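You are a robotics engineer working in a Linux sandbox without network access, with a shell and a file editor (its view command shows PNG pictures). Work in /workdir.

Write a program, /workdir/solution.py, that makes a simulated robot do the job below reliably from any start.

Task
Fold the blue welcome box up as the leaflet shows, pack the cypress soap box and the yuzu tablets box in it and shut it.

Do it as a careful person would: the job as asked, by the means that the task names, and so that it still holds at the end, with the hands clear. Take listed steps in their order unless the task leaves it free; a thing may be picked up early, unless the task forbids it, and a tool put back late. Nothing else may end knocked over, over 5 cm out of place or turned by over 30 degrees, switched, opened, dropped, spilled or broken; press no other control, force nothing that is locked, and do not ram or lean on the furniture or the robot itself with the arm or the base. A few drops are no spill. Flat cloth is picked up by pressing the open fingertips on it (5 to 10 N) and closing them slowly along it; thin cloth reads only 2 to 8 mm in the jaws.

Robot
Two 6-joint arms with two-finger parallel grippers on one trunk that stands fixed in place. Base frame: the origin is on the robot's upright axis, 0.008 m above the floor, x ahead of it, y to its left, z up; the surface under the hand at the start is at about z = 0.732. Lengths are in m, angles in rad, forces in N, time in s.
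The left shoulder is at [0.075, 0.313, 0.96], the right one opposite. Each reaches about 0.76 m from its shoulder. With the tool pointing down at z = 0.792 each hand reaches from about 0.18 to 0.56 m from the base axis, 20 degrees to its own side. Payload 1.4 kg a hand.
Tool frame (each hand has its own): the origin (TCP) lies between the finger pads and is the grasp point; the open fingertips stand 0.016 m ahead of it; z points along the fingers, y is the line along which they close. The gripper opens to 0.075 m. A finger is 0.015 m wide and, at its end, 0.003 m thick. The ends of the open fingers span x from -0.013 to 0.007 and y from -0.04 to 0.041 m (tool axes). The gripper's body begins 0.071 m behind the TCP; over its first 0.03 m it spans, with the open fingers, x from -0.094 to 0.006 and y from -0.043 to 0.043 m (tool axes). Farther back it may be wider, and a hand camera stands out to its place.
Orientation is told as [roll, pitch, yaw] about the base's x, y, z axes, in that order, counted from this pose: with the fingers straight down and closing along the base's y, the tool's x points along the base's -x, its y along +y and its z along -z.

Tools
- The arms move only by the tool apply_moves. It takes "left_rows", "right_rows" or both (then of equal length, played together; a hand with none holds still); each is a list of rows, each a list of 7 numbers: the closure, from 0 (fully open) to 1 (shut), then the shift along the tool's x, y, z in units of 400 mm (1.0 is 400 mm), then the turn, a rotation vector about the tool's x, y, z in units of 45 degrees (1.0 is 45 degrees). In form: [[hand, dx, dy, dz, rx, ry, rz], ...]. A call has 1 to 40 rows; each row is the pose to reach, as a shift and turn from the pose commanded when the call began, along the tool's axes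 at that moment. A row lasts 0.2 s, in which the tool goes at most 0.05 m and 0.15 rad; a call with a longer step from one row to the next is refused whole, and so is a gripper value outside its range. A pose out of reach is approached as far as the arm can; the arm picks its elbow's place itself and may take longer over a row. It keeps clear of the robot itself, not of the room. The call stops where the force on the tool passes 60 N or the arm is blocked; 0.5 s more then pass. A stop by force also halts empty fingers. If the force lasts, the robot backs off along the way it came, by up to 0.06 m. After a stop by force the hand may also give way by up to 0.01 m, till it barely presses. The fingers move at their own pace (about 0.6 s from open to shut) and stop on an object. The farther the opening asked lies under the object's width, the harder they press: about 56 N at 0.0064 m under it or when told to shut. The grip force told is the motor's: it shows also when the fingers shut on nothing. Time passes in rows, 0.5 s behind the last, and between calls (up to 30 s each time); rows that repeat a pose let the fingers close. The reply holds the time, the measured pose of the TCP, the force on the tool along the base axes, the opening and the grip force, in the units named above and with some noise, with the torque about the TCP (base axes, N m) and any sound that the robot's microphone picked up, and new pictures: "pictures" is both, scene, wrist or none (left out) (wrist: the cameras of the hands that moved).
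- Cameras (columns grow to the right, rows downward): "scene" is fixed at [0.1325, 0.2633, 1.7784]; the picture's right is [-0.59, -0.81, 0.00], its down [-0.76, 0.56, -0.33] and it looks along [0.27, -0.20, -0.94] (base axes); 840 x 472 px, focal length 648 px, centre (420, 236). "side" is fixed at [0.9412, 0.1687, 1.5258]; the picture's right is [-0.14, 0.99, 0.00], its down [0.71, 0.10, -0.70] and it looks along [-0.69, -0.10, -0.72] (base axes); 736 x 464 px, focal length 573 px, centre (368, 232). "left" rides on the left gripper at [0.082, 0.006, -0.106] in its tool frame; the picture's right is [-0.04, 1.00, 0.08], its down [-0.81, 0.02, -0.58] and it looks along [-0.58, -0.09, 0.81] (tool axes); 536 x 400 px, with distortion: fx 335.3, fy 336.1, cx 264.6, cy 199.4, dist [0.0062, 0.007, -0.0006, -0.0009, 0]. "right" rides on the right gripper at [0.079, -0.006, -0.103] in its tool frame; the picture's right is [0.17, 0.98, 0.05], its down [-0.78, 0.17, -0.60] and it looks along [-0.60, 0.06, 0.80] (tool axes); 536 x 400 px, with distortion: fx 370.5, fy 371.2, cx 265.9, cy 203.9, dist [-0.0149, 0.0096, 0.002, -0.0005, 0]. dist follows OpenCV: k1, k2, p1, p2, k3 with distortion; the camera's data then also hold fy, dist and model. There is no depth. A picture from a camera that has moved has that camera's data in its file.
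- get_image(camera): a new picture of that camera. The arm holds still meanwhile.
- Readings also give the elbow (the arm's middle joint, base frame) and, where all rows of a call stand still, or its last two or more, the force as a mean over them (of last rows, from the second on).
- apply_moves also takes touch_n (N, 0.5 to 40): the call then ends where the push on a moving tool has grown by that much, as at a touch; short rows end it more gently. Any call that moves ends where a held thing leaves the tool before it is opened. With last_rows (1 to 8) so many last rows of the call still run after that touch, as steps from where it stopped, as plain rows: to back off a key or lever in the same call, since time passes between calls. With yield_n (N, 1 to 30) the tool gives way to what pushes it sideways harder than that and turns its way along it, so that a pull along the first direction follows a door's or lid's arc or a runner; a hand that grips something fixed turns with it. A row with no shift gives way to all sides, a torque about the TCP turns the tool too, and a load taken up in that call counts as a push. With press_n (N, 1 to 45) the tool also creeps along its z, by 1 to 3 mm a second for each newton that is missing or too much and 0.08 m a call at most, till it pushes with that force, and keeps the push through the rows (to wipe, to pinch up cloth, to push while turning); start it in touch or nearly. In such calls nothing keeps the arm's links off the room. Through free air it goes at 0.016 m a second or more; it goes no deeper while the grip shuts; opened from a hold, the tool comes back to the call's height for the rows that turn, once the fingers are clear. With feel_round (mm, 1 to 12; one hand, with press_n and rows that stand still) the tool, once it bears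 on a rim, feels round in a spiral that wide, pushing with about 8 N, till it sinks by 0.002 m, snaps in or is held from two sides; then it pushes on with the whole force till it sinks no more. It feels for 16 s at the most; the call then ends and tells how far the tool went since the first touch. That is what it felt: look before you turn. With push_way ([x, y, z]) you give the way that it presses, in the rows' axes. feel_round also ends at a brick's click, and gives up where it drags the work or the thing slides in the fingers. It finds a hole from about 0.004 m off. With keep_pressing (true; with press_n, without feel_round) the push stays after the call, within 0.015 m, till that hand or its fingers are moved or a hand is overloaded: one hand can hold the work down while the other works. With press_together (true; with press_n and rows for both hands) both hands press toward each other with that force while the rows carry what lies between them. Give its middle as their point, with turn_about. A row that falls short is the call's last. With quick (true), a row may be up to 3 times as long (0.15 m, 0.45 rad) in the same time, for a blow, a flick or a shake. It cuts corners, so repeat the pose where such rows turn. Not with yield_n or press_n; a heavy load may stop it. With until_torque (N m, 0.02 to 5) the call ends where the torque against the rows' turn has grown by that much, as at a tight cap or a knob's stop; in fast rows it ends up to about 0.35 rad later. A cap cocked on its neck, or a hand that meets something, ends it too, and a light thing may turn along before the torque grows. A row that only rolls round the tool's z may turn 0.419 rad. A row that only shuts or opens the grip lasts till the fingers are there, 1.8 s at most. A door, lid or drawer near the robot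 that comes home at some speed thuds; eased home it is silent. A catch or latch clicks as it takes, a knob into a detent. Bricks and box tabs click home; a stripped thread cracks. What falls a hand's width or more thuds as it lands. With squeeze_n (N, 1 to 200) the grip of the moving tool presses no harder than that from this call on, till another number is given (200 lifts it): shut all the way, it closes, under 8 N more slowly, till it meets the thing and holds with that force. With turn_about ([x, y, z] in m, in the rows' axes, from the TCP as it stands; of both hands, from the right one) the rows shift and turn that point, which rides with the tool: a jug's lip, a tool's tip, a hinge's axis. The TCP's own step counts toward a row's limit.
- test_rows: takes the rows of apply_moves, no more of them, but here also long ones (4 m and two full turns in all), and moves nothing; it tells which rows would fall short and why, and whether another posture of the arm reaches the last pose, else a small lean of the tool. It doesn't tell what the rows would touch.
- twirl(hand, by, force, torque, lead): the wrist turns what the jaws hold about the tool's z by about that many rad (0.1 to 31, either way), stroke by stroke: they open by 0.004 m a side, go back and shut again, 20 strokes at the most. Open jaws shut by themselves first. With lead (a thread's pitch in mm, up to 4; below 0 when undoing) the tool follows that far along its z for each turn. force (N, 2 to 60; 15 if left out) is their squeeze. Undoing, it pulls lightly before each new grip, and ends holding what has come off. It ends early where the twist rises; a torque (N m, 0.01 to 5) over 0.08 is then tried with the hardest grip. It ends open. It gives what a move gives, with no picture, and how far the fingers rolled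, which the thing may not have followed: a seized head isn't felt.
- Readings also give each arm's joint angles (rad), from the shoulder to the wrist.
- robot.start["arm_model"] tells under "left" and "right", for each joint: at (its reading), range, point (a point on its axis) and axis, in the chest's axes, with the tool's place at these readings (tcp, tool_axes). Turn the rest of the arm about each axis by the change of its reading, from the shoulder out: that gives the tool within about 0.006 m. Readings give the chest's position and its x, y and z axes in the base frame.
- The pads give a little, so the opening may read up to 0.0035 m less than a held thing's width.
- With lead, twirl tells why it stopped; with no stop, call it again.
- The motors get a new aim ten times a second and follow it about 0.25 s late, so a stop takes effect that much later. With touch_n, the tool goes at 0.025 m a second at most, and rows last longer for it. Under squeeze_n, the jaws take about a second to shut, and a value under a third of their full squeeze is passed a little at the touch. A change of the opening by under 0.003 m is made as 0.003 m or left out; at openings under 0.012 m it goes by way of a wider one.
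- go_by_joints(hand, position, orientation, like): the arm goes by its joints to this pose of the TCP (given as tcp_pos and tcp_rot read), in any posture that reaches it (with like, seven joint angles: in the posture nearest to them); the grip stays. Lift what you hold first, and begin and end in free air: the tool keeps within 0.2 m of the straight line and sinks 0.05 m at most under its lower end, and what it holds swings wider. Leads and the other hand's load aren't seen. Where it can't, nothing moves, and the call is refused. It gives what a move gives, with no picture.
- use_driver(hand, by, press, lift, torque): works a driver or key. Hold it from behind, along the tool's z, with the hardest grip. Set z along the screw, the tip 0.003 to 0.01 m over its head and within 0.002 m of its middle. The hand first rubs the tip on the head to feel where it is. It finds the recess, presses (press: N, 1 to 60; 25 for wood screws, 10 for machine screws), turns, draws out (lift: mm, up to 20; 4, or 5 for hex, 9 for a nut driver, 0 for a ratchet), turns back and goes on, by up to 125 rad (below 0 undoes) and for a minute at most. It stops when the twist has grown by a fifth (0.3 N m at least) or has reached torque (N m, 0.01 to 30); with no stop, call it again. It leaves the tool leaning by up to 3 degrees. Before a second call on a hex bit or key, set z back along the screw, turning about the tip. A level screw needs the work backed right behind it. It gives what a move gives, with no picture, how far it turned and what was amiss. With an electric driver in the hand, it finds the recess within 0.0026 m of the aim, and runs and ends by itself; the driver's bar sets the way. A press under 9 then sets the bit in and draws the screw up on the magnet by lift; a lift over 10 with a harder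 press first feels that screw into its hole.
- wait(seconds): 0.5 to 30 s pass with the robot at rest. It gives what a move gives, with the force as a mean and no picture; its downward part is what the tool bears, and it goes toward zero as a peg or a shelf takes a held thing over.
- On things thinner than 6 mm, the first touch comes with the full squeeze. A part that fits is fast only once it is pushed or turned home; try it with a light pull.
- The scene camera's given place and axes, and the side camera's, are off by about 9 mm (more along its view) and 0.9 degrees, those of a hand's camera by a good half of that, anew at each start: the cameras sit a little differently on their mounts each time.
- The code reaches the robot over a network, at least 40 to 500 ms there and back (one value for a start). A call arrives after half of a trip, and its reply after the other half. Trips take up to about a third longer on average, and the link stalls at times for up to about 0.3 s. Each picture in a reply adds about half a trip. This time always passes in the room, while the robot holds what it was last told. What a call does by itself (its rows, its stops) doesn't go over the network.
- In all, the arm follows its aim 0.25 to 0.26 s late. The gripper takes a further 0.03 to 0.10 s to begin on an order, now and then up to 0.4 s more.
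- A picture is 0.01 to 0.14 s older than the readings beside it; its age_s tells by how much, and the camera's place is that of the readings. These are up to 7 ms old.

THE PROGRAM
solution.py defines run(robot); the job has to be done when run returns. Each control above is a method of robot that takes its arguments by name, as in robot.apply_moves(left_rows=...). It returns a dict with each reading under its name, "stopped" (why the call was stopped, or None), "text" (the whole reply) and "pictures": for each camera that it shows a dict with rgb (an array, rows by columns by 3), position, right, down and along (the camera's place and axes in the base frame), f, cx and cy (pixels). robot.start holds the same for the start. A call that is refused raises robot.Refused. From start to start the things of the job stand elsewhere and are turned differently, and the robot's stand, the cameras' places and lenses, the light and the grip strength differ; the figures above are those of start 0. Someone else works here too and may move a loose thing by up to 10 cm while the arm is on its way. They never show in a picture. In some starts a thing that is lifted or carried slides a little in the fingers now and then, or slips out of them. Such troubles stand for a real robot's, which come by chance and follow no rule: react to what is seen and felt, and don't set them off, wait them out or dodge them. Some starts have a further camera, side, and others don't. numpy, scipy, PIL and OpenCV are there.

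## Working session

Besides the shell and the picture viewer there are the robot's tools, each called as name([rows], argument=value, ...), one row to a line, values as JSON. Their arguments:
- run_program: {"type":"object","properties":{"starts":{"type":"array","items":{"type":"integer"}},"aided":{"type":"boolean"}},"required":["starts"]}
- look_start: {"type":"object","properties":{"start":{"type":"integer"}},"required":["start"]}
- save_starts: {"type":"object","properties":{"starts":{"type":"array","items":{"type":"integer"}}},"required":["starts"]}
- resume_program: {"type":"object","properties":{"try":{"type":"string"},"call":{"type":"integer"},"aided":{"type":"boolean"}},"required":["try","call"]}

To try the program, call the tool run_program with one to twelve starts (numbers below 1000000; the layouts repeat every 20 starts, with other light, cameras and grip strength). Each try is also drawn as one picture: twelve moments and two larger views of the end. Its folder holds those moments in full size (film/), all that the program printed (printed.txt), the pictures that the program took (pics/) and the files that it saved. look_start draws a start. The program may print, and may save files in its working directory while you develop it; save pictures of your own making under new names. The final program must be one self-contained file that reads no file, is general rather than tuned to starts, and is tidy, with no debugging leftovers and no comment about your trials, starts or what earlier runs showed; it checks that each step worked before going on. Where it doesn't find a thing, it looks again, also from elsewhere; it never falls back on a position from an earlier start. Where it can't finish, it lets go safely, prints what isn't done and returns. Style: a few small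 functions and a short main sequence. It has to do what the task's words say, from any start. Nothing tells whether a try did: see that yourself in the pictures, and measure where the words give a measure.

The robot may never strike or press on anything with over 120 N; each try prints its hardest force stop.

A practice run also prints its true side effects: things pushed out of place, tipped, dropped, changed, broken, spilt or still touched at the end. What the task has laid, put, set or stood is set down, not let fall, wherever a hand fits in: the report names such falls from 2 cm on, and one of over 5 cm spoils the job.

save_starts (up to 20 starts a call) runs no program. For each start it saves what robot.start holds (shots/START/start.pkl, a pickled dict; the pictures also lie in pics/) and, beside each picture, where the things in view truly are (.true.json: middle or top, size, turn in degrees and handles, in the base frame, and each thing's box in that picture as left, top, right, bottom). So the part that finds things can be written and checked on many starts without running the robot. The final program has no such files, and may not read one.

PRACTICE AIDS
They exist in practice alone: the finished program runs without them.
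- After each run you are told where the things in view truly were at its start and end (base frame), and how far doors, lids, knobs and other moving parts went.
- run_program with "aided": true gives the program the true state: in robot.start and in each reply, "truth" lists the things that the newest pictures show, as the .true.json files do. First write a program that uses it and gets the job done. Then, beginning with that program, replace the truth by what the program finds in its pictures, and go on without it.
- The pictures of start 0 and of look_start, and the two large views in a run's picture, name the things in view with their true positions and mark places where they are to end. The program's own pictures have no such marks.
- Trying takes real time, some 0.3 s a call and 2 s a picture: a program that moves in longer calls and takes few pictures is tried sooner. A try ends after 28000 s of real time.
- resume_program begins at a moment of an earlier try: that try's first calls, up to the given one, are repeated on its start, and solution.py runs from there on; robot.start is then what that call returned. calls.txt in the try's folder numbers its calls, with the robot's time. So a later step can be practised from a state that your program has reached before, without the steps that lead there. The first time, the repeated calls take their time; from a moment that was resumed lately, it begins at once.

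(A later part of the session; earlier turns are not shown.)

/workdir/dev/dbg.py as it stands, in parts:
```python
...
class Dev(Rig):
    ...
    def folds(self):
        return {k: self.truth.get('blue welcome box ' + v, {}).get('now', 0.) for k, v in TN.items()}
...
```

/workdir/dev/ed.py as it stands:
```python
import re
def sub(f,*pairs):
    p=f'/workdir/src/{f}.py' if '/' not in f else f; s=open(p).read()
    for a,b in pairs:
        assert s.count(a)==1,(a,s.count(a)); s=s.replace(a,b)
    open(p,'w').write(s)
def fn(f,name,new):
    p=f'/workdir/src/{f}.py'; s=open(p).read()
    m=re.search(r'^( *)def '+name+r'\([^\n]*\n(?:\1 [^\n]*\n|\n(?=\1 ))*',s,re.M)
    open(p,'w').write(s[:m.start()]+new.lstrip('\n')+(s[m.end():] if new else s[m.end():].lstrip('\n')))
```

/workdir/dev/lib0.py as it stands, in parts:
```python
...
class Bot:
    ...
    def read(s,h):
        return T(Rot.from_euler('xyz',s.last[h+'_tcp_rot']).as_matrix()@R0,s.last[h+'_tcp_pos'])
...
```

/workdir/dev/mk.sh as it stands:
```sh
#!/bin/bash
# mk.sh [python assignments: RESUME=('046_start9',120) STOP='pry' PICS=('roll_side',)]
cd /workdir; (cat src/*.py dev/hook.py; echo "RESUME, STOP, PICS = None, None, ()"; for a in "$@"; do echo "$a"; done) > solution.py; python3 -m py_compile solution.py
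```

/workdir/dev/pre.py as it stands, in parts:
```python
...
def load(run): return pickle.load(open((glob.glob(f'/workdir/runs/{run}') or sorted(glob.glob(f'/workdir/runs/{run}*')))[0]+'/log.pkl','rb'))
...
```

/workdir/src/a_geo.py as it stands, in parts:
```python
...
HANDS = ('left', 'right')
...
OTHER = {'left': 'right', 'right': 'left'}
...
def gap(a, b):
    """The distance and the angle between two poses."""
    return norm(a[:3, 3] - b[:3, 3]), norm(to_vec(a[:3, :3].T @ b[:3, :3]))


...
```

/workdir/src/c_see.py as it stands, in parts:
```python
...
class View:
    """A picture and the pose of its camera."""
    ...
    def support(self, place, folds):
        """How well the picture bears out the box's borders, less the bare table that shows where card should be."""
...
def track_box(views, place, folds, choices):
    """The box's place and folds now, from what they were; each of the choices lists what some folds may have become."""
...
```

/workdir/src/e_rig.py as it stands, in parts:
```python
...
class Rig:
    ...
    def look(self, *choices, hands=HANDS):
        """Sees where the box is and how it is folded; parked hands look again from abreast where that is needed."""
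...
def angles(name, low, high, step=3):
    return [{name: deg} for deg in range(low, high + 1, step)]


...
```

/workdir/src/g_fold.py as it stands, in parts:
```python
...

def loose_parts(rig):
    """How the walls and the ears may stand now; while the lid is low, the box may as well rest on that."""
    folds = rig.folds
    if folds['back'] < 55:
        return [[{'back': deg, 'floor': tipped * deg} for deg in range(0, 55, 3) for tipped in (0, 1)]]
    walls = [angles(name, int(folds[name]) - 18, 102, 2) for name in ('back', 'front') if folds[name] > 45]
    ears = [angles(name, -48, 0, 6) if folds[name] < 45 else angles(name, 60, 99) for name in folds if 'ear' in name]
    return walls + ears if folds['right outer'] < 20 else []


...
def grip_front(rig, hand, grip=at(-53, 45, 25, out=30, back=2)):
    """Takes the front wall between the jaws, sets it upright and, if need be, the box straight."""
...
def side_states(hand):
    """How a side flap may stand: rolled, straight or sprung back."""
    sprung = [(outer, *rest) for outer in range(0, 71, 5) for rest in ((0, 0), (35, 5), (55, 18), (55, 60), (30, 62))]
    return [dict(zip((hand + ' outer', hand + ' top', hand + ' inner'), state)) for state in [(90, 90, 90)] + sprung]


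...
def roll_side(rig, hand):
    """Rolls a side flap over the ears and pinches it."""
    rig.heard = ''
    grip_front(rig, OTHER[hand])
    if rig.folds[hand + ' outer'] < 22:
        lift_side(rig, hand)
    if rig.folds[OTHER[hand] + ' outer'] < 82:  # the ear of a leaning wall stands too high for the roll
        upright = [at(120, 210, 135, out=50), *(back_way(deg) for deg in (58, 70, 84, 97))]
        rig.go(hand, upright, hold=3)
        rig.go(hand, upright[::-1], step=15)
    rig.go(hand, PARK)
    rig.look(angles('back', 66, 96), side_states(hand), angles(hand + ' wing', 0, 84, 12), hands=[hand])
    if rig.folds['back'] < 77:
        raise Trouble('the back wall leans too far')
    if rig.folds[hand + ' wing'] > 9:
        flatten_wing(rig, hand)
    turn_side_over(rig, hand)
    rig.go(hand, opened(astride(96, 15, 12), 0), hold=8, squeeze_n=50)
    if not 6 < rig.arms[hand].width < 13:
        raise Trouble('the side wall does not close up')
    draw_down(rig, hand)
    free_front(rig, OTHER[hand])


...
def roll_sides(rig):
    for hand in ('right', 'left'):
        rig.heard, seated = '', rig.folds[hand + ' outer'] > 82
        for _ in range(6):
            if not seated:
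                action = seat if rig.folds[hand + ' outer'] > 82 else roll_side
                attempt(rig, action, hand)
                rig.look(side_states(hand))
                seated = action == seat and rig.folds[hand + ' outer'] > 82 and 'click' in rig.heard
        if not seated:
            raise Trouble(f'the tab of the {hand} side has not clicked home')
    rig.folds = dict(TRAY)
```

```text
truly, at the end (base frame, m): blue welcome box middle [0.386, 0.01, 0.739], turned -91.0 degrees; cypress soap box middle [0.4, 0.008, 0.749], turned 89.0 degrees; blue welcome box inside top [0.39, 0.01, 0.74], turned -91.0 degrees; yuzu tablets box middle [0.399, 0.009, 0.766], turned 90.0 degrees; blue welcome box left wall top middle [0.388, 0.1, 0.796], turned to 94.2 degrees (shut 90.0, open 0.0); blue welcome box left front ear middle [0.358, 0.101, 0.766], turned to 89.4 degrees (shut 90.0, open 0.0); blue welcome box right wall top middle [0.384, -0.08, 0.797], turned to 91.7 degrees (shut 90.0, open 0.0); blue welcome box left outer wall middle [0.388, 0.104, 0.768], turned to 89.5 degrees (shut 90.0, open 0.0); blue welcome box right front ear middle [0.355, -0.079, 0.766], turned to 89.4 degrees (shut 90.0, open 0.0); blue welcome box left lid wing middle [0.389, 0.092, 0.773], turned to 91.6 degrees (shut 90.0, open 0.0); blue welcome box left inner wall middle [0.388, 0.097, 0.768], turned to 85.1 degrees (shut 90.0, open 0.0); blue welcome box right outer wall middle [0.384, -0.083, 0.768], turned to 89.5 degrees (shut 90.0, open 0.0); blue welcome box right inner wall middle [0.385, -0.076, 0.768], turned to 87.6 degrees (shut 90.0, open 0.0); blue welcome box right lid wing middle [0.386, -0.071, 0.773], turned to 92.6 degrees (shut 90.0, open 0.0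); blue welcome box left back ear middle [0.416, 0.1, 0.766], turned to 89.5 degrees (shut 90.0, open 0.0); blue welcome box right back ear middle [0.413, -0.08, 0.766], turned to 89.5 degrees (shut 90.0, open 0.0)
truly, parts that move: blue welcome box right outer wall turns from 90 (shut) to 0 (open) degrees: -0 at the start, -0 to 90.4 on the way, 89.5 at the end; blue welcome box right wall top turns from 90 (shut) to 0 (open) degrees: -0 at the start, -0.6 to 96.8 on the way, 91.7 at the end; blue welcome box right inner wall turns from 90 (shut) to 0 (open) degrees: -0 at the start, -0 to 110.2 on the way, 87.6 at the end; blue welcome box right back ear turns from 90 (shut) to 0 (open) degrees: 0 at the start, -16.7 to 150.3 on the way, 89.5 at the end; blue welcome box right front ear turns from 90 (shut) to 0 (open) degrees: -0 at the start, -19 to 150 on the way, 89.4 at the end; blue welcome box right lid wing turns from 90 (shut) to 0 (open) degrees: 0 at the start, -0.1 to 160.8 on the way, 92.6 at the end; blue welcome box back wall turns from 90 (shut) to 0 (open) degrees: -0 at the start, -0 to 143.8 on the way, 91.1 at the end; blue welcome box front wall turns from 90 (shut) to 0 (open) degrees: 0 at the start, 0 to 145 on the way, 89.3 at the end
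DONE 2026 s

start 446: the program ran to its end; ended at 1448 s after 671 calls; force stops 0; side effects: none; picture: runs/133_start446/film.png
truly, at the start (base frame, m): blue welcome box middle [0.29, 0.174, 0.74], turned -82.0 degrees; cypress soap box middle [0.439, -0.124, 0.747], turned -144.0 degrees; blue welcome box inside top [0.294, 0.175, 0.742], turned -82.0 degrees; yuzu tablets box middle [0.399, 0.504, 0.747], turned 149.0 degrees; blue welcome box right wall top middle [0.311, 0.021, 0.74], turned to -0.0 degrees (shut 90.0, open 0.0); blue welcome box right front ear middle [0.227, 0.052, 0.74], turned to -0.0 degrees (shut 90.0, open 0.0); blue welcome box right outer wall middle [0.307, 0.053, 0.74], turned to -0.0 degrees (shut 90.0, open 0.0); blue welcome box right inner wall middle [0.316, -0.01, 0.74], turned to -0.0 degrees (shut 90.0, open 0.0); blue welcome box left wall top middle [0.269, 0.328, 0.74], turned to -0.0 degrees (shut 90.0, open 0.0); blue welcome box left inner wall middle [0.265, 0.359, 0.74], turned to -0.0 degrees (shut 90.0, open 0.0); blue welcome box left outer wall middle [0.273, 0.296, 0.74], turned to -0.0 degrees (shut 90.0, open 0.0); blue welcome box left back ear middle [0.353, 0.297, 0.74], turned to 0.0 degrees (shut 90.0, open 0.0); blue welcome box left front ear middle [0.196, 0.275, 0.74], turned to -0.0 degrees (shut 90.0, open 0.0); blue welcome box right back ear middle [0.384, 0.074, 0.74], turned to 0.0 degrees (shut 90.0, open 0.0); blue welcome box front wall middle [0.211, 0.163, 0.74], turned to 0.0 degrees (shut 90.0, open 0.0); blue welcome box left lid wing middle [0.434, 0.298, 0.74], turned to 0.0 degrees (shut 90.0, open 0.0)
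truly, at the end (base frame, m): blue welcome box middle [0.388, 0.003, 0.74], turned -90.0 degrees; cypress soap box middle [0.4, 0.002, 0.75], turned -90.0 degrees; blue welcome box inside top [0.392, 0.002, 0.742], turned -90.0 degrees; yuzu tablets box middle [0.398, -0.002, 0.768], turned 89.0 degrees; blue welcome box right wall top middle [0.387, -0.088, 0.798], turned to 92.1 degrees (shut 90.0, open 0.0); blue welcome box left wall top middle [0.388, 0.093, 0.798], turned to 94.3 degrees (shut 90.0, open 0.0); blue welcome box right front ear middle [0.358, -0.088, 0.768], turned to 89.4 degrees (shut 90.0, open 0.0); blue welcome box left front ear middle [0.359, 0.093, 0.768], turned to 89.4 degrees (shut 90.0, open 0.0); blue welcome box right outer wall middle [0.387, -0.091, 0.769], turned to 89.5 degrees (shut 90.0, open 0.0); blue welcome box left outer wall middle [0.388, 0.096, 0.769], turned to 89.5 degrees (shut 90.0, open 0.0); blue welcome box right inner wall middle [0.387, -0.084, 0.77], turned to 87.2 degrees (shut 90.0, open 0.0); blue welcome box right lid wing middle [0.389, -0.079, 0.775], turned to 91.1 degrees (shut 90.0, open 0.0); blue welcome box left inner wall middle [0.388, 0.089, 0.77], turned to 85.0 degrees (shut 90.0, open 0.0); blue welcome box left lid wing middle [0.389, 0.084, 0.775], turned to 91.9 degrees (shut 90.0, open 0.0); blue welcome box right back ear middle [0.416, -0.088, 0.767], turned to 89.5 degrees (shut 90.0, open 0.0); blue welcome box left back ear middle [0.417, 0.093, 0.767], turned to 89.5 degrees (shut 90.0, open 0.0)
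truly, parts that move: blue welcome box right wall top turns from 90 (shut) to 0 (open) degrees: -0 at the start, -0.6 to 98 on the way, 92.1 at the end; blue welcome box right front ear turns from 90 (shut) to 0 (open) degrees: -0 at the start, -9.1 to 151.6 on the way, 89.4 at the end; blue welcome box right outer wall turns from 90 (shut) to 0 (open) degrees: -0 at the start, -0 to 90.4 on the way, 89.5 at the end; blue welcome box right inner wall turns from 90 (shut) to 0 (open) degrees: -0 at the start, -0 to 111.6 on the way, 87.2 at the end; blue welcome box left wall top turns from 90 (shut) to 0 (open) degrees: -0 at the start, -0 to 99.6 on the way, 94.3 at the end; blue welcome box left inner wall turns from 90 (shut) to 0 (open) degrees: -0 at the start, -0 to 110.7 on the way, 85 at the end; blue welcome box left outer wall turns from 90 (shut) to 0 (open) degrees: -0 at the start, -0 to 90.5 on the way, 89.5 at the end; blue welcome box left back ear turns from 90 (shut) to 0 (open) degrees: 0 at the start, -13.6 to 147.5 on the way, 89.5 at the end
DONE 2218 s
```

```bash
cd /workdir; for d in runs/133_*; do echo "$d wing=$(grep -c flatten_wing $d/trace.txt) $(grep -E '^0 [0-9]+ (TROUBLE|!)' $d/trace.txt | grep -v heard | cut -c1-90 | head -4 | tr '\n' ';') | $(grep -E '^0 [0-9]+ [a-z_]+ ' $d/trace.txt | awk '{print $3}' | sort | uniq -c | awk '{printf "%s:%s ",$2,$1}' | sed 's/blank:1 //;s/cal:1 //')"; grep -E "^0 [0-9]+   look" $d/trace.txt | tail -1; grep -E "^0 [0-9]+   [cy] " $d/trace.txt | tail -1; done
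```

```text
runs/133_start430 wing=0 0 17 ! survey+10 left hand : row 10 (row 10: the arm would meet the robot's body; short by; | close_lid:1 fold_back:2 fold_ear:4 fold_front:1 fold_wing:2 press_wall:1 pry:3 put_in:2 roll_side:2 seat:2 set_aside:1 slide:2 
0 602   look 369,6,2 e0,-1,1 lid92+0 tuck88-4
0 595   c 13,-3,91 z3 t0 y 18,21,88 z20 t0
runs/133_start431 wing=0 0 114 ! hold+4 right hand : row 8 (row 8: the arm would meet the robot's body; short by 0.;0 302 ! draw_down+8 right hand : row 2 (row 2: the arm would meet the robot's body; short ; | close_lid:1 fold_back:2 fold_ear:4 fold_front:1 fold_wing:2 press_wall:1 pry:2 put_in:2 roll_side:2 seat:2 set_aside:1 slide:2 
0 654   look 383,9,-3 e1,0,0 lid91-0 tuck88-3
0 647   c 12,2,91 z3 t0 y 12,2,-90 z20 t0
runs/133_start432 wing=0  | close_lid:1 fold_back:2 fold_ear:4 fold_front:1 fold_wing:2 press_wall:1 pry:4 put_in:2 roll_side:2 seat:2 set_aside:1 slide:2 
0 568   look 382,6,-3 e0,1,0 lid91+1 tuck88-4
0 561   c 10,0,-91 z3 t0 y 8,-3,90 z21 t0
runs/133_start433 wing=0  | close_lid:1 fold_back:2 fold_ear:4 fold_front:1 fold_wing:2 press_wall:1 pry:2 put_in:2 roll_side:2 seat:2 set_aside:1 slide:2 
0 802   look 389,-16,-1 e0,-1,0 lid92+1 tuck88-5
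0 795   c 12,4,-88 z3 t0 y 12,3,90 z21 t0
runs/133_start434 wing=0  | close_lid:1 fold_back:2 fold_ear:4 fold_front:1 fold_wing:2 press_wall:1 pry:3 put_in:2 roll_side:2 seat:2 set_aside:1 slide:2 
0 587   look 385,-16,-2 e-1,0,0 lid92+1 tuck88-5
0 580   c 12,1,-89 z3 t0 y 7,-5,-91 z20 t0
runs/133_start435 wing=0  | close_lid:1 fold_back:2 fold_ear:4 fold_front:1 fold_wing:2 press_wall:1 pry:2 put_in:2 roll_side:2 seat:2 set_aside:1 slide:3 
0 703   look 383,2,-2 e0,0,0 lid91+1 tuck88-3
0 696   c 13,-4,-89 z3 t0 y 13,-10,-89 z22 t0
runs/133_start436 wing=4  | close_lid:1 fold_back:2 fold_ear:4 fold_front:1 fold_wing:2 press_wall:1 pry:3 put_in:2 roll_side:2 seat:2 slide:2 
0 614   look 386,-21,-1 e0,1,0 lid92+1 tuck88-6
0 607   c 13,0,91 z3 t0 y 14,-3,-90 z21 t0
runs/133_start437 wing=0 0 321 ! draw_down+8 left hand : row 2 (row 2: the arm would meet the robot's body; short b;0 352 TROUBLE a small box is no longer where it was; | close_lid:1 fold_back:2 fold_ear:4 fold_front:1 fold_wing:2 press_wall:1 pry:2 put_in:3 roll_side:2 seat:2 slide:2 
0 574   look 383,0,-2 e0,0,-1 lid92+1 tuck88-3
0 567   c 13,0,92 z3 t0 y 13,-2,90 z21 t0
runs/133_start438 wing=0  | close_lid:1 fold_back:2 fold_ear:4 fold_front:1 fold_wing:2 press_wall:1 pry:3 put_in:2 roll_side:2 seat:2 slide:2 
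0 519   look 392,0,-2 e0,-1,0 lid91+1 tuck88-2
0 512   c 13,-7,-90 z3 t0 y 13,-2,-89 z21 t0
runs/133_start439 wing=0 0 379 ! draw_down+8 left hand : row 2 (row 2: the arm would meet the robot's body; short b;0 380 ! draw_down+8 left hand : row 1 (row 1: the arm would meet the robot's body; short b;0 393 ! draw_down+8 left hand : row 2 (row 2: the arm would meet the robot's body; short b;0 394 ! draw_down+8 left hand : row 1 (row 1: the arm would meet the robot's body; short b; | close_lid:1 fold_back:2 fold_ear:4 fold_front:1 fold_wing:2 press_wall:1 pry:2 put_in:2 roll_side:2 seat:2 set_aside:1 slide:2 
0 586   look 374,-15,2 e-1,0,0 lid92+1 tuck88-3
0 579   c 14,0,-90 z3 t0 y 13,0,90 z22 t0
runs/133_start445 wing=0 0 117 ! hold+4 right hand : row 7 (row 7: the arm would meet the robot's body; short by 0.;0 367 TROUBLE a small box is no longer where it was; | close_lid:1 fold_back:2 fold_ear:4 fold_front:1 fold_wing:2 press_wall:1 pry:2 put_in:3 roll_side:2 seat:2 set_aside:1 slide:3 
0 613   look 387,10,0 e0,0,0 lid91+1 tuck88-4
0 606   c 14,-2,90 z3 t0 y 13,-1,91 z21 t0
runs/133_start446 wing=0  | close_lid:1 fold_back:2 fold_ear:4 fold_front:1 fold_wing:2 press_wall:1 pry:2 put_in:2 roll_side:2 seat:2 set_aside:1 slide:2 
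0 671   look 387,0,0 e0,-1,0 lid92+0 tuck88-4
0 664   c 12,-1,-90 z3 t0 y 10,-5,89 z20 t0
```

```bash
cd /workdir && grep -n -B12 -A12 flatten_wing runs/133_start436/trace.txt | cut -c1-170; echo; grep -B8 -A8 "no longer" runs/133_start437/trace.txt | grep -E "^0" | cut -c1-170;  echo; grep -B8 -A8 "no longer" runs/133_start445/trace.txt | grep -E "^0" | cut -c1-170; ls -la runs/133_start436/
```

```text
240-1 299 grip_front+3 || r -50,45,26 e2,0,1
241-1 300 grip_front+4 || r -52,46,24 e0,1,-1 w3
242-1 301 grip_front+5 || r -52,46,25 e1,1,0 w3
243-1 302 grip_front+9 || r -52,47,23 e1,2,-2 w3
244-0 304   look 386,-18,1 e0,1,1 back88+10 lid1-15 tuck0+6
245-1 305 lift_side+3 |box -4,-5,-1| l -16,243,10 e1,0,1 r -57,48,56 e-3,3,-5 w3
246-1 306 lift_side+4 |box -4,-5,-1| l -16,203,7 e1,1,-2
247-1 307 lift_side+5 lo=16 lt=8 li=7|box -1,-3,-1| l -17,193,34 e0,-1,0 r -55,48,23 e-2,3,-2 w3
248-1 308 lift_side+6 lfe=87 lbe=87 lo=68|box -1,-3,-1| l -18,148,87 e-1,0,-1
249-1 309 lift_side+7 lt=1 li=1|box -1,-3,-1| l -17,214,120 e0,0,-3
250-1 310 roll_side+10 lfe=86 lbe=85 lo=32|box -1,-3,-1| l -105,225,174 e0,0,-1
251-0 312   look 385,-20,0 e0,0,0 back88+6 lid1-15 tuck0+6 lw1+39 lo32+1 lt1-1 li1-0
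252:1 313 flatten_wing+6 lid=-1|| l 52,115,138 e10,13,14
253:1 314 flatten_wing+7 || l 50,116,139 e8,14,15
254:1 315 flatten_wing+8 lid=-11 lw=-17|| l 84,115,133 e10,13,15
255:1 316 flatten_wing+9 back=90 lid=1|| l -103,225,175 e2,0,0
256-1 317 turn_side_over+4 || l -17,201,14 e0,0,0
257-1 318 turn_side_over+5 lfe=89 lbe=89 lo=87 lt=5 li=4 lw=-3|| l -18,131,97 e-1,1,0
258-1 319 turn_side_over+6 lo=90 lt=76 li=12|| l -22,84,65 e2,1,0
259-1 320 turn_side_over+7 lt=99 li=15|| l -20,89,46 e3,2,1
260-1 321 turn_side_over+8 li=32|| l -21,80,39 e3,3,2
261-1 322 turn_side_over+14 li=59|| l -19,83,20 e3,0,4
262-1 323 roll_side+17 lt=70 li=110|| l -19,91,20 e3,1,3 w9
263-1 324 draw_down+2 li=107|| l -19,91,20 e3,1,3
264-1 325 draw_down+5 li=110|| l -19,91,20 e3,1,3 w9
265-0 326 ! draw_down+8 heard: click
266-1 326 draw_down+8 lt=86 li=95|| l -24,93,1 e-2,3,-9 w9
267-1 327 draw_down+9 || l -19,91,6 e3,1,-6 w9

0 347   spot 1.40@574,-334 e-2,-4,-1 | 1.25@484,277 e-4,2,0
0 348   near c-21,4,17
0 348 put_in 0
0 350   near 0.68@574,-332 e-2,-2,-1 | 0.13@494,-322
0 352   near 
0 352 TROUBLE a small box is no longer where it was
0 355   c 218,-401,2 z0 t0 y 99,273,168 z0 t0
0 358   look 382,7,0 e1,0,0 
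0 359   near c-19,3,16
0 363   spot 1.27@484,277 e-4,2,0 | 1.27@598,-398 e-2,-3,-2

0 362   spot 1.08@454,-270 e0,-1,0 | 1.03@526,333 e1,3,0
0 363   near c-27,2,24
0 363 put_in 0
0 365   near 0.66@454,-270 e0,-1,0
0 367   near 
0 367 TROUBLE a small box is no longer where it was
0 370   c 102,-350,-2 z0 t0 y 149,319,-165 z0 t0
0 373   look 382,14,1 e-1,-1,0 
0 374   near c-24,2,23
0 378   spot 1.15@490,-336 e-1,-2,1 | 0.99@526,333 e1,3,0
total 122308
drwxr-xr-x   4 agent agent      4096 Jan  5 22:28 .
drwxr-xr-x 333 agent agent     12288 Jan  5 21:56 ..
-rw-r--r--   1 agent agent     14364 Jan  1  1970 calls.txt
drwxr-xr-x   2 agent agent      4096 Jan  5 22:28 film
-rw-r--r--   1 agent agent   1443448 Jan  1  1970 film.png
-rw-r--r--   1 agent agent 123359408 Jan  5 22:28 log.pkl
drwxr-xr-x   2 agent agent     12288 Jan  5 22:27 pics
-rw-r--r--   1 agent agent        12 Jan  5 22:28 printed.txt
-rw-r--r--   1 agent agent     85790 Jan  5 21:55 solution.py
-rw-r--r--   1 agent agent    258056 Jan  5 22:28 states.pkl
-rw-r--r--   1 agent agent     26035 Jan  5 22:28 trace.txt
```

```bash
cd /workdir && grep -E "^0" runs/133_start436/trace.txt | awk '$2>150 && $2<345' | cut -c1-170; for d in runs/133_*; do echo -n "${d: -3}: "; grep -E "^0 [0-9]+   look" $d/trace.txt | grep -E "back.* [lr]w.* [lr]o" | grep -oE "(back|lid|[lr]w)-?[0-9]+[+-][0-9]+" | tr '\n' ' '; echo; done
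```

```text
0 152   look 384,-19,0 e0,0,0 back77-1
0 152 fold_front left
0 173   look 385,-19,0 e0,0,0 front86-0 back77-0 lfe-9+0 lbe-1+1 rfe-9-0 rbe-1+0
0 173 press_wall left 1
0 193   look 385,-19,0 e0,1,0 front86+0 back86-0 lfe-9+0 lbe-9-0 rfe-9-1 rbe-9-1
0 193 fold_ear left back
0 197   look 385,-19,0 e0,1,0 front78-0
0 209   look 385,-20,0 e0,0,0 front78-0 back78-0 lfe-9-0 lbe85-1 rfe-9-0 rbe-9+0
0 209 fold_ear left front
0 213   look 385,-19,0 e0,1,0 
0 225   look 385,-19,0 e0,-1,0 front78+0 back78-0 lfe86-1 lbe85-1 rfe-9-0 rbe-9-0
0 225 fold_ear right back
0 229   look 385,-19,0 e0,1,0 
0 241   look 385,-19,0 e0,1,0 front78+0 back77-0 lfe86+1 lbe85-0 rfe-9-0 rbe85-1
0 241 fold_ear right front
0 245   look 385,-19,0 e0,0,0 
0 257   look 385,-19,0 e0,1,0 front78-0 back77+1 lfe86+1 lbe85+0 rfe87-1 rbe85-0
0 257 roll_side right
0 263   look 382,-20,0 e0,0,0 front88+0
0 273   look 381,-16,0 e-1,0,0 back86+11 lid2-16 tuck0+6 rw2-3 ro29+0 rt2-0 ri1+0
0 283 ! draw_down+8 heard: click
0 291   look 385,-18,0 e-1,1,0 back88+8 lid1-12 tuck0+5 rbe89-4 ro90+2 rt83+7 ri96-6
0 291 seat right
0 298   look 385,-18,0 e0,0,0 back88+8 lid1-13 tuck0+6 ro90+1 rt93-2 ri86+4
0 298 roll_side left
0 304   look 386,-18,1 e0,1,1 back88+10 lid1-15 tuck0+6
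0 312   look 385,-20,0 e0,0,0 back88+6 lid1-15 tuck0+6 lw1+39 lo32+1 lt1-1 li1-0
0 326 ! draw_down+8 heard: click
0 334   look 384,-19,0 e0,1,0 back89+5 lid0-14 tuck-1+7 lbe89-1 lw-3+4 lo90+1 lt85+5 li94-4
0 334 seat left
0 341   look 384,-19,0 e0,1,0 back89+5 lid0-14 tuck-1+7 lo90+1 lt92-2 li87+3
430: back84+1 rw2-1 back88-0 lw1-1 
431: back84+0 rw2-1 back88+0 lw1-2 
432: back83+0 rw2-1 back88+0 lw1-2 
433: back84+1 rw2-2 back88+0 lw1-3 
434: back84+0 rw2-2 back88-0 lw1-1 
435: back84-4 lid1+6 rw2-1 back89-2 lw1-0 
436: back86+11 lid2-16 rw2-3 back88+6 lid1-15 lw1+39 back89+5 lid0-14 lw-3+4 
437: back84+0 rw2-1 back89+1 lw1-2 
438: back85+0 rw2-1 back88-1 lw1-1 
439: back86+1 rw2-2 back88-1 lw1-2 
445: back84+1 rw2-2 back89-1 lw1-0 
446: back84+2 rw2-3 back88-0 lw1-1 
```

```bash
cd /workdir && ls -la runs/13[0-2]*/log.pkl runs/114_start310/ 2>/dev/null | awk '{print $5,$9}'; grep -E "^0" runs/132*/trace.txt | head -30 | cut -c1-190; sed -n '/^DO/,$p' runs/132*/solution.py | head -30; cat dev/do.sh
```

```text
39806919 runs/130_start426/log.pkl
44792781 runs/131_start306/log.pkl
69988567 runs/131_start413/log.pkl
52275258 runs/131_start414/log.pkl
44772508 runs/131_start425/log.pkl
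44795492 runs/131_start426/log.pkl
49123517 runs/131_start428/log.pkl
75597204 runs/132_start425/log.pkl
 
 
 
4096 .
12288 ..
10341 calls.txt
1597728 film.png
40 printed.txt
83024 solution.py
302235 states.pkl
22317 trace.txt
0 150 fold_back left 142
0 161   look 381,15,0 e-1,0,0 front15-1 back77-1
0 161 fold_front left
0 182   look 382,15,0 e-1,0,0 front87+0 back77-1 lfe-12-0 lbe-1+0 rfe-12-0 rbe-1+0
0 182 press_wall left 1
0 202   look 382,15,0 e-1,-1,0 front87+0 back88-1 lfe-12-0 lbe-15+1 rfe-12-0 rbe-15+0
0 202 fold_ear left back
0 206   look 383,15,0 e0,0,0 front79+1
0 218   look 382,15,0 e0,-1,0 front79+0 back83-1 lfe-12-0 lbe87+1 rfe-12-0 rbe-15+1
0 218 fold_ear left front
0 222   look 383,15,0 e0,0,0 
0 234   look 382,15,0 e0,0,0 front78+0 back83-1 lfe86-1 lbe87+1 rfe-12-0 rbe-15+1
0 234 fold_ear right back
0 238   look 383,15,0 e0,0,0 
0 250   look 383,15,0 e0,-1,0 front78+0 back83+0 lfe86-1 lbe87-1 rfe-12-0 rbe87-0
0 250 fold_ear right front
0 254   look 383,15,0 e0,-1,0 
0 266   look 383,15,0 e-1,0,0 front78+0 back83-0 lfe86-1 lbe87-1 rfe87+1 rbe87+0
0 266 bend right 46
0 272   look 381,13,0 e0,-1,0 front88+0
0 286   look 381,13,0 e-1,-1,0 front88-0 back81+0 tuck-16+12 lfe86-2 lbe87+0 rfe87+1 rbe87+0 rw22-18
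0 286 bend left 90
0 292   look 382,13,0 e0,-1,0 tuck-16+11 rw22-17
0 306   look 382,12,0 e0,-1,0 front88+0 back80+1 tuck-26+21 lfe86-1 lbe87+0 lw43-38 rfe87+3 rbe87-1
0 306 roll_side right
0 312   look 383,13,0 e0,-1,0 tuck-26+21 lw43-38
0 322   look 378,19,1 e0,0,0 back88-0 tuck-26+16 lw43-39 rw22+3 ro30-0 rt1+0 ri1+1
0 336 ! draw_down+8 heard: click
0 344   look 379,14,1 e0,-1,0 tuck2-5 lw43-46 rw-4-2 ro90+1 rt91-1 ri88+2
0 344 seat right
DOWN = np.diag([-1., 1., -1.])


def turn(axis, deg):
    x, y, z = axis
    k = np.array([[0, -z, y], [z, 0, -x], [-y, x, 0]], float)
    a = np.radians(deg)
    return np.eye(3) + np.sin(a) * k + (1 - np.cos(a)) * k @ k


def rx(deg):
    return turn((1, 0, 0), deg)


def ry(deg):
    return turn((0, 1, 0), deg)


def rz(deg):
    return turn((0, 0, 1), deg)


def from_vec(v):
    n = norm(v)
    return turn(np.asarray(v) / n, n) if n > 1e-12 else np.eye(3)


def to_vec(r):
    return Rotation.from_matrix(r).as_rotvec(degrees=True)

#!/bin/bash
# do.sh RUN call [assignments] <<< code : resumes and runs the code with rig
r=$1; n=$2; shift 2; /workdir/dev/mk.sh "RESUME=('$r',$n)" "DO=r'''$(cat)
'''" "$@"
```

```bash
cd /workdir && cat src/*.py > /tmp/S.py && cat > dev/wings.py <<'E'
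import sys,pickle,glob; sys.path.insert(0,'/tmp')
from S import *
for d in sys.argv[1:]:
    L=pickle.load(open(d+'/log.pkl','rb'))['log']; views=[]; out=[]
    looks=[]
    for e in L:
        if e['kind']=='pic': views.append(e)
        elif e['kind']=='look':
            k=max(i for i,v in enumerate(views) if v['cam']=='scene'); looks.append((e,views[k:])); views=[]
    del L
    ears=[i for i,(e,v) in enumerate(looks) if any('right front ear' in c[0] for c in e['choices'])][-1]
    for i,(e,vs) in enumerate(looks):
        mid=any('left wing' in c[0] or 'right wing' in c[0] for c in e['choices']) and e['hands']!=HANDS
        bent=e['hands']==HANDS and e['tfolds']['left outer']<80 and max(e['tfolds']['left wing'],e['tfolds']['right wing'])>9
        if not (mid or i==ears or bent): continue
        V=[View(v['pic'],v['camera']) for v in vs]; T=e['tfolds']
        if mid: h=e['hands'][0]; ch=[angles('back',66,90),side_states(h),angles(h+' wing',0,84,12)]; names=[h+' wing']
        else: names=[h+' wing' for h in HANDS]; ch=list(e['choices'])+[angles(n,0,84,12) for n in names]
        p,f,c=track_box(V,*e['before'],ch)
        s=lambda f: sum(v.support(p,f) for v in V)
        out.append(f"{e['n']}{'m' if mid else 'p'} b{T['back']:.0f}{f['back']-T['back']:+.0f} l{f['lid']-T['lid']:+.0f} "+' '.join(f"{n[0]}w{T[n]:.0f}{f[n]-T[n]:+.0f}({max(s({**f,n:a}) for a in range(24,85,12))-s({**f,n:0}):.0f})" for n in names))
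    print(d[-3:],' | '.join(out),flush=True)
E
(python3 dev/wings.py runs/132_start425 runs/133_start43[0-5] > /tmp/w1.txt &  python3 dev/wings.py runs/133_start43[6-9] runs/133_start44* > /tmp/w2.txt; wait); cat /tmp/w1.txt /tmp/w2.txt
```

```text
425 286p b81+0 l-1 lw1-0(-106) rw22+1(136) | 306p b80+1 l+4 lw43-30(37) rw22-7(-27) | 322m b88-0 l-1 rw22+3(21) | 344p b88+1 l+0 lw43-46(-3) rw-4-1(-94) | 351p b88+1 l+0 lw43-7(1) rw-4-1(-92) | 365m b89+1 l-0 lw44-9(36)
430 274p b74-0 l+0 lw1+0(-209) rw0+0(-106) | 291m b84+1 l-1 rw2-1(-50) | 330m b88-0 l+1 lw1-1(-25)
431 274p b75-0 l+1 lw1+1(-124) rw-0+0(-155) | 290m b84+0 l-1 rw2-1(-38) | 331m b88+0 l+1 lw1-2(-41)
432 287p b75+0 l+0 lw1+0(-157) rw0+1(-193) | 303m b83+0 l-1 rw2-1(-42) | 342m b88+0 l+0 lw1-2(-42)
433 434p b75+1 l-1 lw1+1(-110) rw-0+0(-198) | 450m b84+1 l-1 rw2-2(-40) | 489m b88+0 l+0 lw1-3(-50)
434 285p b76+0 l-1 lw1-0(-191) rw0+0(-172) | 301m b84+0 l-0 rw2-2(-41) | 340m b88-0 l+0 lw1-1(-29)
435 293p b77-0 l-0 lw1-0(-102) rw0+0(-190) | 309m b84-4 l+6 rw2-1(-27) | 348m b89-2 l-3 lw1-0(-22)
436 257p b77+1 l-1 lw1+0(-141) rw1-1(-186) | 273m b86+5 l-8 rw2+10(-53) | 312m b88+5 l-13 lw1+22(-8)
437 253p b78-0 l+1 lw1+0(-123) rw0-0(-194) | 269m b84+0 l-1 rw2-1(-38) | 309m b89+1 l-0 lw1-2(-53)
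438 256p b76-0 l-0 lw1+0(-163) rw0-1(-178) | 272m b85+0 l-0 rw2-1(-31) | 311m b88-1 l+1 lw1-1(-38)
439 313p b79-1 l+1 lw1+0(-121) rw1-1(-146) | 329m b86+1 l-2 rw2-2(-31) | 368m b88-1 l+2 lw1-2(-22)
445 277p b75-0 l+1 lw1+1(-162) rw-0-1(-200) | 293m b84+1 l-2 rw2-2(-44) | 332m b89-1 l+1 lw1-0(-39)
446 281p b77+0 l+0 lw1-0(-146) rw-0+0(-114) | 298m b84+2 l-2 rw2-3(-42) | 337m b88-0 l+0 lw1-1(-35)
```

```bash
cd /workdir && grep flatten_wing runs/132*/trace.txt | cut -c1-150; python3 - <<'E'
import sys; sys.path.insert(0,'dev')
from ed import *
s=open('src/g_fold.py').read()
if 'wing_states' not in s:
    sub('g_fold',
    ('''def loose_parts(rig):
    """How the walls and the ears may stand now;''','''def wing_states(hand):
    return angles(hand + ' wing', 0, 84, 12)


def loose_parts(rig):
    """How the walls, ears and wings may stand now;'''),
    ("return walls + ears if folds","return walls + ears + [wing_states(hand) for hand in HANDS] if folds"),
    ('''    rig.heard = ''
    grip_front(rig, OTHER[hand])
''','''    rig.heard, bent = '', rig.folds[hand + ' wing'] > 9
    grip_front(rig, OTHER[hand])
'''),
    ("rig.look(angles('back', 66, 96), side_states(hand), angles(hand + ' wing', 0, 84, 12), hands=[hand])","rig.look(angles('back', 66, 90), side_states(hand), hands=[hand])"),
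    ("    if rig.folds[hand + ' wing'] > 9:\n","    if bent:\n"),
    ("rig.look(side_states(hand))","rig.look(side_states(hand), wing_states(hand))"))
E
diff keep/src_132/g_fold.py src/g_fold.py
cat src/*.py > /tmp/S.py && cat > dev/wings2.py <<'E'
import sys,pickle,glob; sys.path.insert(0,'/tmp')
from S import *
for d in sys.argv[1:]:
    L=pickle.load(open(d+'/log.pkl','rb'))['log']; views=[]; out=[]; looks=[]
    for e in L:
        if e['kind']=='pic': views.append(e)
        elif e['kind']=='look':
            k=max(i for i,v in enumerate(views) if v['cam']=='scene'); looks.append((e,views[k:])); views=[]
    del L
    for e,vs in looks:
        names={n for c in e['choices'] for n in c[0]}; ch=list(e['choices'])
        if e['hands']!=HANDS: continue
        if 'left back ear' in names and 'right back ear' in names:
            k=max(i for i,c in enumerate(ch[:6]) if 'right back ear' in c[0])+1; ch=ch[:k]+[wing_states(h) for h in HANDS]+ch[k:]
        elif 'right top' in names: ch+=[wing_states('right')]
        elif 'left top' in names: ch+=[wing_states('left')]
        else: continue
        V=[View(v['pic'],v['camera']) for v in vs]; T=e['tfolds']
        p,f,c=track_box(V,*e['before'],ch)
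        other=max(abs(f[k]-e['folds'][k]) for k in f if 'wing' not in k)
        out.append(f"{f['left wing']-T['left wing']:+.0f}{f['right wing']-T['right wing']:+.0f}"+(f"(d{other:.0f},{gap(p,e['place'])[0]:.0f})" if other>2 or gap(p,e['place'])[0]>1 else ''))
    print(d[-3:],' '.join(out),flush=True)
E
(python3 dev/wings2.py runs/133_start43[0-5] > /tmp/w1.txt 2>&1 &  python3 dev/wings2.py runs/133_start43[6-9] runs/133_start44* > /tmp/w2.txt 2>&1; wait); cat /tmp/w1.txt /tmp/w2.txt
```

```text
1 323 flatten_wing+6 tuck=-11|| r 45,107,123 e0,2,1
1 324 flatten_wing+7 tuck=-10 rw=24|| r 44,107,122 e0,1,0 w2
1 325 flatten_wing+8 tuck=11 rw=-31|| r 69,105,122 e0,1,0 w2
1 326 flatten_wing+9 || r -104,226,175 e1,1,0
1 366 flatten_wing+6 || l 37,103,123 e0,0,1
1 367 flatten_wing+7 tuck=-11 lw=35|| l 38,105,122 e1,2,0 w3
1 368 flatten_wing+8 tuck=12 lw=-34|| l 69,103,124 e2,0,2 w2
1 369 flatten_wing+9 |box 3,1,-1| l -103,223,174 e2,-2,-1
41a42,45
> def wing_states(hand):
>     return angles(hand + ' wing', 0, 84, 12)
> 
> 
43c47
<     """How the walls and the ears may stand now; while the lid is low, the box may as well rest on that."""
---
>     """How the walls, ears and wings may stand now; while the lid is low, the box may as well rest on that."""
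49c53
<     return walls + ears if folds['right outer'] < 20 else []
---
>     return walls + ears + [wing_states(hand) for hand in HANDS] if folds['right outer'] < 20 else []
346c350
<     rig.heard = ''
---
>     rig.heard, bent = '', rig.folds[hand + ' wing'] > 9
355c359
<     rig.look(angles('back', 66, 96), side_states(hand), angles(hand + ' wing', 0, 84, 12), hands=[hand])
---
>     rig.look(angles('back', 66, 90), side_states(hand), hands=[hand])
358c362
<     if rig.folds[hand + ' wing'] > 9:
---
>     if bent:
387c391
<                 rig.look(side_states(hand))
---
>                 rig.look(side_states(hand), wing_states(hand))
Still running in the background as job /tmp/bash_jobs.1000/3c1dd88c580f (pid 6126).
```

```bash
cd /workdir && cat src/*.py > solution.py && python3 -m py_compile solution.py; cat /tmp/w1.txt /tmp/w2.txt; ps aux --sort=-%cpu | head -4 | cut -c1-150
```

```text
430 +0+0 -0-0 +0+0 +0+0 +0-0 +0+0 -1+1 -1+1 +0+1 +0+1
431 -0+0 -0-0 +0+1 -0+1 +1+0 +1+0 -1+0 -1+0 -0+0 +0+0
436 +0-0 -1-2 +1-0 +0-0 +0-1 +0-1 -3-3 -3-3 +4+1 +4+1
437 +0-0 +0-0 +0+0 -0+0 +0-0 +0-0 -3-0 -4-1(d2,0) -3+1 -1+1
USER       PID %CPU %MEM    VSZ   RSS TTY      STAT START   TIME COMMAND
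```

```bash
cd /workdir && kill -- -$(cat /tmp/bash_jobs.1000/3c1dd88c580f/pid); cp solution.py keep/sol_134.py; cp -r src keep/src_134; python3 - <<'E'
import ast,re
s=open('/workdir/solution.py').read(); t=ast.parse(s)
names=[n.name for n in ast.walk(t) if isinstance(n,(ast.FunctionDef,ast.ClassDef))]+[x.id for n in t.body if isinstance(n,ast.Assign) for g in n.targets for x in ast.walk(g) if isinstance(x,ast.Name)]
print('unused:',[n for n in names if len(re.findall(r'\b'+n+r'\b',s))<2])
print('lines',s.count('\n'),'longest',max(map(len,s.split('\n'))),'suspect:',re.findall(r'truth|open\(|pickle|DEV|TEMP|TODO',s))
E
```

```text
unused: ['run']
lines 1601 longest 126 suspect: []
```

run_program(starts=[440,441,442,443,444,447,448,449,450,453,454,465])

```text
start 440: the program ran to its end; ended at 1218 s after 621 calls; force stops 0; side effects: none; picture: runs/134_start440/film.png
truly, at the start (base frame, m): blue welcome box middle [0.265, -0.015, 0.734], turned -92.0 degrees; cypress soap box middle [0.455, -0.228, 0.741], turned -89.0 degrees; blue welcome box inside top [0.269, -0.015, 0.735], turned -92.0 degrees; yuzu tablets box middle [0.445, 0.401, 0.741], turned -53.0 degrees; blue welcome box left inner wall middle [0.271, 0.171, 0.734], turned to -0.0 degrees (shut 90.0, open 0.0); blue welcome box left wall top middle [0.27, 0.14, 0.734], turned to -0.0 degrees (shut 90.0, open 0.0); blue welcome box left outer wall middle [0.269, 0.107, 0.734], turned to -0.0 degrees (shut 90.0, open 0.0); blue welcome box left back ear middle [0.348, 0.095, 0.734], turned to 0.0 degrees (shut 90.0, open 0.0); blue welcome box left front ear middle [0.189, 0.099, 0.734], turned to -0.0 degrees (shut 90.0, open 0.0); blue welcome box left lid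 wing middle [0.428, 0.083, 0.734], turned to 0.0 degrees (shut 90.0, open 0.0); blue welcome box back wall middle [0.346, -0.017, 0.734], turned to -0.0 degrees (shut 90.0, open 0.0); blue welcome box front wall middle [0.185, -0.013, 0.734], turned to 0.0 degrees (shut 90.0, open 0.0); blue welcome box lid middle [0.425, -0.02, 0.734], turned to -0.0 degrees (shut 90.0, open 0.0); blue welcome box right inner wall middle [0.26, -0.201, 0.734], turned to -0.0 degrees (shut 90.0, open 0.0); blue welcome box tuck flap middle [0.5, -0.022, 0.734], turned to -0.0 degrees (shut 90.0, open 0.0); blue welcome box right wall top middle [0.261, -0.17, 0.734], turned to -0.0 degrees (shut 90.0, open 0.0)
truly, at the end (base frame, m): blue welcome box middle [0.382, -0.01, 0.734], turned -91.0 degrees; blue welcome box inside top [0.386, -0.01, 0.735], turned -91.0 degrees; yuzu tablets box middle [0.391, -0.013, 0.761], turned -91.0 degrees; blue welcome box right wall top middle [0.381, -0.1, 0.792], turned to 92.2 degrees (shut 90.0, open 0.0); blue welcome box right front ear middle [0.352, -0.1, 0.762], turned to 89.4 degrees (shut 90.0, open 0.0); blue welcome box right outer wall middle [0.381, -0.104, 0.763], turned to 89.5 degrees (shut 90.0, open 0.0); blue welcome box left wall top middle [0.383, 0.08, 0.791], turned to 94.3 degrees (shut 90.0, open 0.0); blue welcome box right inner wall middle [0.381, -0.096, 0.763], turned to 87.1 degrees (shut 90.0, open 0.0); blue welcome box right lid wing middle [0.382, -0.091, 0.768], turned to 92.9 degrees (shut 90.0, open 0.0); blue welcome box left front ear middle [0.354, 0.08, 0.762], turned to 89.4 degrees (shut 90.0, open 0.0); blue welcome box left outer wall middle [0.383, 0.084, 0.763], turned to 89.5 degrees (shut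 90.0, open 0.0); blue welcome box right back ear middle [0.409, -0.1, 0.761], turned to 89.5 degrees (shut 90.0, open 0.0); blue welcome box left inner wall middle [0.383, 0.076, 0.763], turned to 85.0 degrees (shut 90.0, open 0.0); blue welcome box left lid wing middle [0.384, 0.071, 0.768], turned to 91.6 degrees (shut 90.0, open 0.0); blue welcome box left back ear middle [0.412, 0.08, 0.761], turned to 89.5 degrees (shut 90.0, open 0.0); blue welcome box front wall middle [0.33, -0.009, 0.762], turned to 89.3 degrees (shut 90.0, open 0.0)
truly, parts that move: blue welcome box left inner wall turns from 90 (shut) to 0 (open) degrees: -0 at the start, -0 to 101.9 on the way, 85 at the end; blue welcome box left wall top turns from 90 (shut) to 0 (open) degrees: -0 at the start, -0 to 99.6 on the way, 94.3 at the end; blue welcome box left outer wall turns from 90 (shut) to 0 (open) degrees: -0 at the start, -0 to 90.5 on the way, 89.5 at the end; blue welcome box left back ear turns from 90 (shut) to 0 (open) degrees: 0 at the start, -16.1 to 151.2 on the way, 89.5 at the end; blue welcome box left front ear turns from 90 (shut) to 0 (open) degrees: -0 at the start, -12 to 150.7 on the way, 89.4 at the end; blue welcome box left lid wing turns from 90 (shut) to 0 (open) degrees: 0 at the start, 0 to 159.2 on the way, 91.6 at the end; blue welcome box back wall turns from 90 (shut) to 0 (open) degrees: -0 at the start, -0 to 143.8 on the way, 91.1 at the end; blue welcome box front wall turns from 90 (shut) to 0 (open) degrees: 0 at the start, 0 to 142.2 on the way, 89.3 at the end
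The box is folded, packed and shut.

start 441: the program ran to its end; ended at 1367 s after 650 calls; force stops 0; side effects: none; picture: runs/134_start441/film.png
truly, at the start (base frame, m): blue welcome box middle [0.379, -0.088, 0.733], turned -105.0 degrees; cypress soap box middle [0.518, -0.433, 0.742], turned 79.0 degrees; blue welcome box inside top [0.382, -0.089, 0.735], turned -105.0 degrees; yuzu tablets box middle [0.606, 0.207, 0.741], turned -7.0 degrees; blue welcome box right front ear middle [0.273, -0.175, 0.733], turned to -0.0 degrees (shut 90.0, open 0.0); blue welcome box right outer wall middle [0.346, -0.206, 0.733], turned to -0.0 degrees (shut 90.0, open 0.0); blue welcome box right wall top middle [0.338, -0.237, 0.733], turned to -0.0 degrees (shut 90.0, open 0.0); blue welcome box right inner wall middle [0.33, -0.267, 0.733], turned to -0.0 degrees (shut 90.0, open 0.0); blue welcome box front wall middle [0.301, -0.067, 0.733], turned to 0.0 degrees (shut 90.0, open 0.0); blue welcome box right back ear middle [0.425, -0.217, 0.733], turned to 0.0 degrees (shut 90.0, open 0.0); blue welcome box back wall middle [0.456, -0.109, 0.733], turned to -0.0 degrees (shut 90.0, open 0.0); blue welcome box left front ear middle [0.332, 0.042, 0.733], turned to -0.0 degrees (shut 90.0, open 0.0); blue welcome box right lid wing middle [0.506, -0.229, 0.733], turned to 0.0 degrees (shut 90.0, open 0.0); blue welcome box left outer wall middle [0.411, 0.031, 0.733], turned to -0.0 degrees (shut 90.0, open 0.0); blue welcome box lid middle [0.532, -0.129, 0.733], turned to -0.0 degrees (shut 90.0, open 0.0); blue welcome box left back ear middle [0.484, 0.0, 0.733], turned to 0.0 degrees (shut 90.0, open 0.0)
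truly, at the end (base frame, m): blue welcome box middle [0.38, -0.004, 0.733], turned -88.0 degrees; cypress soap box middle [0.392, 0.0, 0.745], turned 92.0 degrees; blue welcome box inside top [0.384, -0.004, 0.735], turned -88.0 degrees; yuzu tablets box middle [0.398, -0.006, 0.763], turned -89.0 degrees; blue welcome box right wall top middle [0.382, -0.094, 0.791], turned to 94.6 degrees (shut 90.0, open 0.0); blue welcome box left wall top middle [0.378, 0.087, 0.791], turned to 94.1 degrees (shut 90.0, open 0.0); blue welcome box right front ear middle [0.353, -0.094, 0.761], turned to 89.4 degrees (shut 90.0, open 0.0); blue welcome box left front ear middle [0.348, 0.086, 0.761], turned to 89.4 degrees (shut 90.0, open 0.0); blue welcome box right outer wall middle [0.382, -0.097, 0.763], turned to 89.5 degrees (shut 90.0, open 0.0); blue welcome box right inner wall middle [0.382, -0.09, 0.763], turned to 84.7 degrees (shut 90.0, open 0.0); blue welcome box right lid wing middle [0.383, -0.084, 0.768], turned to 93.4 degrees (shut 90.0, open 0.0); blue welcome box left outer wall middle [0.378, 0.09, 0.763], turned to 89.5 degrees (shut 90.0, open 0.0); blue welcome box left inner wall middle [0.378, 0.083, 0.763], turned to 85.1 degrees (shut 90.0, open 0.0); blue welcome box left lid wing middle [0.379, 0.077, 0.768], turned to 94.1 degrees (shut 90.0, open 0.0); blue welcome box right back ear middle [0.411, -0.093, 0.761], turned to 89.5 degrees (shut 90.0, open 0.0); blue welcome box left back ear middle [0.406, 0.087, 0.761], turned to 89.5 degrees (shut 90.0, open 0.0)
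truly, parts that move: blue welcome box right front ear turns from 90 (shut) to 0 (open) degrees: -0 at the start, -12.9 to 150.3 on the way, 89.4 at the end; blue welcome box right outer wall turns from 90 (shut) to 0 (open) degrees: -0 at the start, -0.4 to 90.4 on the way, 89.5 at the end; blue welcome box right wall top turns from 90 (shut) to 0 (open) degrees: -0 at the start, -0.5 to 94.8 on the way, 94.6 at the end; blue welcome box right inner wall turns from 90 (shut) to 0 (open) degrees: -0 at the start, -0 to 111.2 on the way, 84.7 at the end; blue welcome box front wall turns from 90 (shut) to 0 (open) degrees: 0 at the start, 0 to 142.6 on the way, 89.3 at the end; blue welcome box right back ear turns from 90 (shut) to 0 (open) degrees: 0 at the start, -11.6 to 150.6 on the way, 89.5 at the end; blue welcome box back wall turns from 90 (shut) to 0 (open) degrees: -0 at the start, -0 to 141.7 on the way, 91.1 at the end; blue welcome box left front ear turns from 90 (shut) to 0 (open) degrees: -0 at the start, -12.9 to 147.6 on the way, 89.4 at the end
The box is folded, packed and shut.

start 442: the program ran to its end; ended at 924 s after 402 calls; force stops 0; side effects: none; picture: runs/134_start442/film.png
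truly, at the start (base frame, m): blue welcome box middle [0.424, -0.014, 0.733], turned -55.0 degrees; cypress soap box middle [0.575, -0.233, 0.741], turned -16.0 degrees; blue welcome box inside top [0.428, -0.012, 0.735], turned -55.0 degrees; yuzu tablets box middle [0.501, 0.308, 0.739], turned 144.0 degrees; blue welcome box left inner wall middle [0.318, 0.139, 0.733], turned to -0.0 degrees (shut 90.0, open 0.0); blue welcome box left wall top middle [0.336, 0.114, 0.733], turned to -0.0 degrees (shut 90.0, open 0.0); blue welcome box left outer wall middle [0.355, 0.087, 0.733], turned to -0.0 degrees (shut 90.0, open 0.0); blue welcome box left front ear middle [0.295, 0.034, 0.733], turned to -0.0 degrees (shut 90.0, open 0.0); blue welcome box left back ear middle [0.425, 0.124, 0.733], turned to 0.0 degrees (shut 90.0, open 0.0); blue welcome box front wall middle [0.358, -0.059, 0.733], turned to 0.0 degrees (shut 90.0, open 0.0); blue welcome box left lid wing middle [0.497, 0.162, 0.733], turned to 0.0 degrees (shut 90.0, open 0.0); blue welcome box back wall middle [0.491, 0.032, 0.733], turned to -0.0 degrees (shut 90.0, open 0.0); blue welcome box lid middle [0.555, 0.077, 0.733], turned to -0.0 degrees (shut 90.0, open 0.0); blue welcome box right front ear middle [0.423, -0.151, 0.733], turned to -0.0 degrees (shut 90.0, open 0.0); blue welcome box right outer wall middle [0.494, -0.115, 0.733], turned to -0.0 degrees (shut 90.0, open 0.0); blue welcome box right back ear middle [0.553, -0.061, 0.733], turned to 0.0 degrees (shut 90.0, open 0.0)
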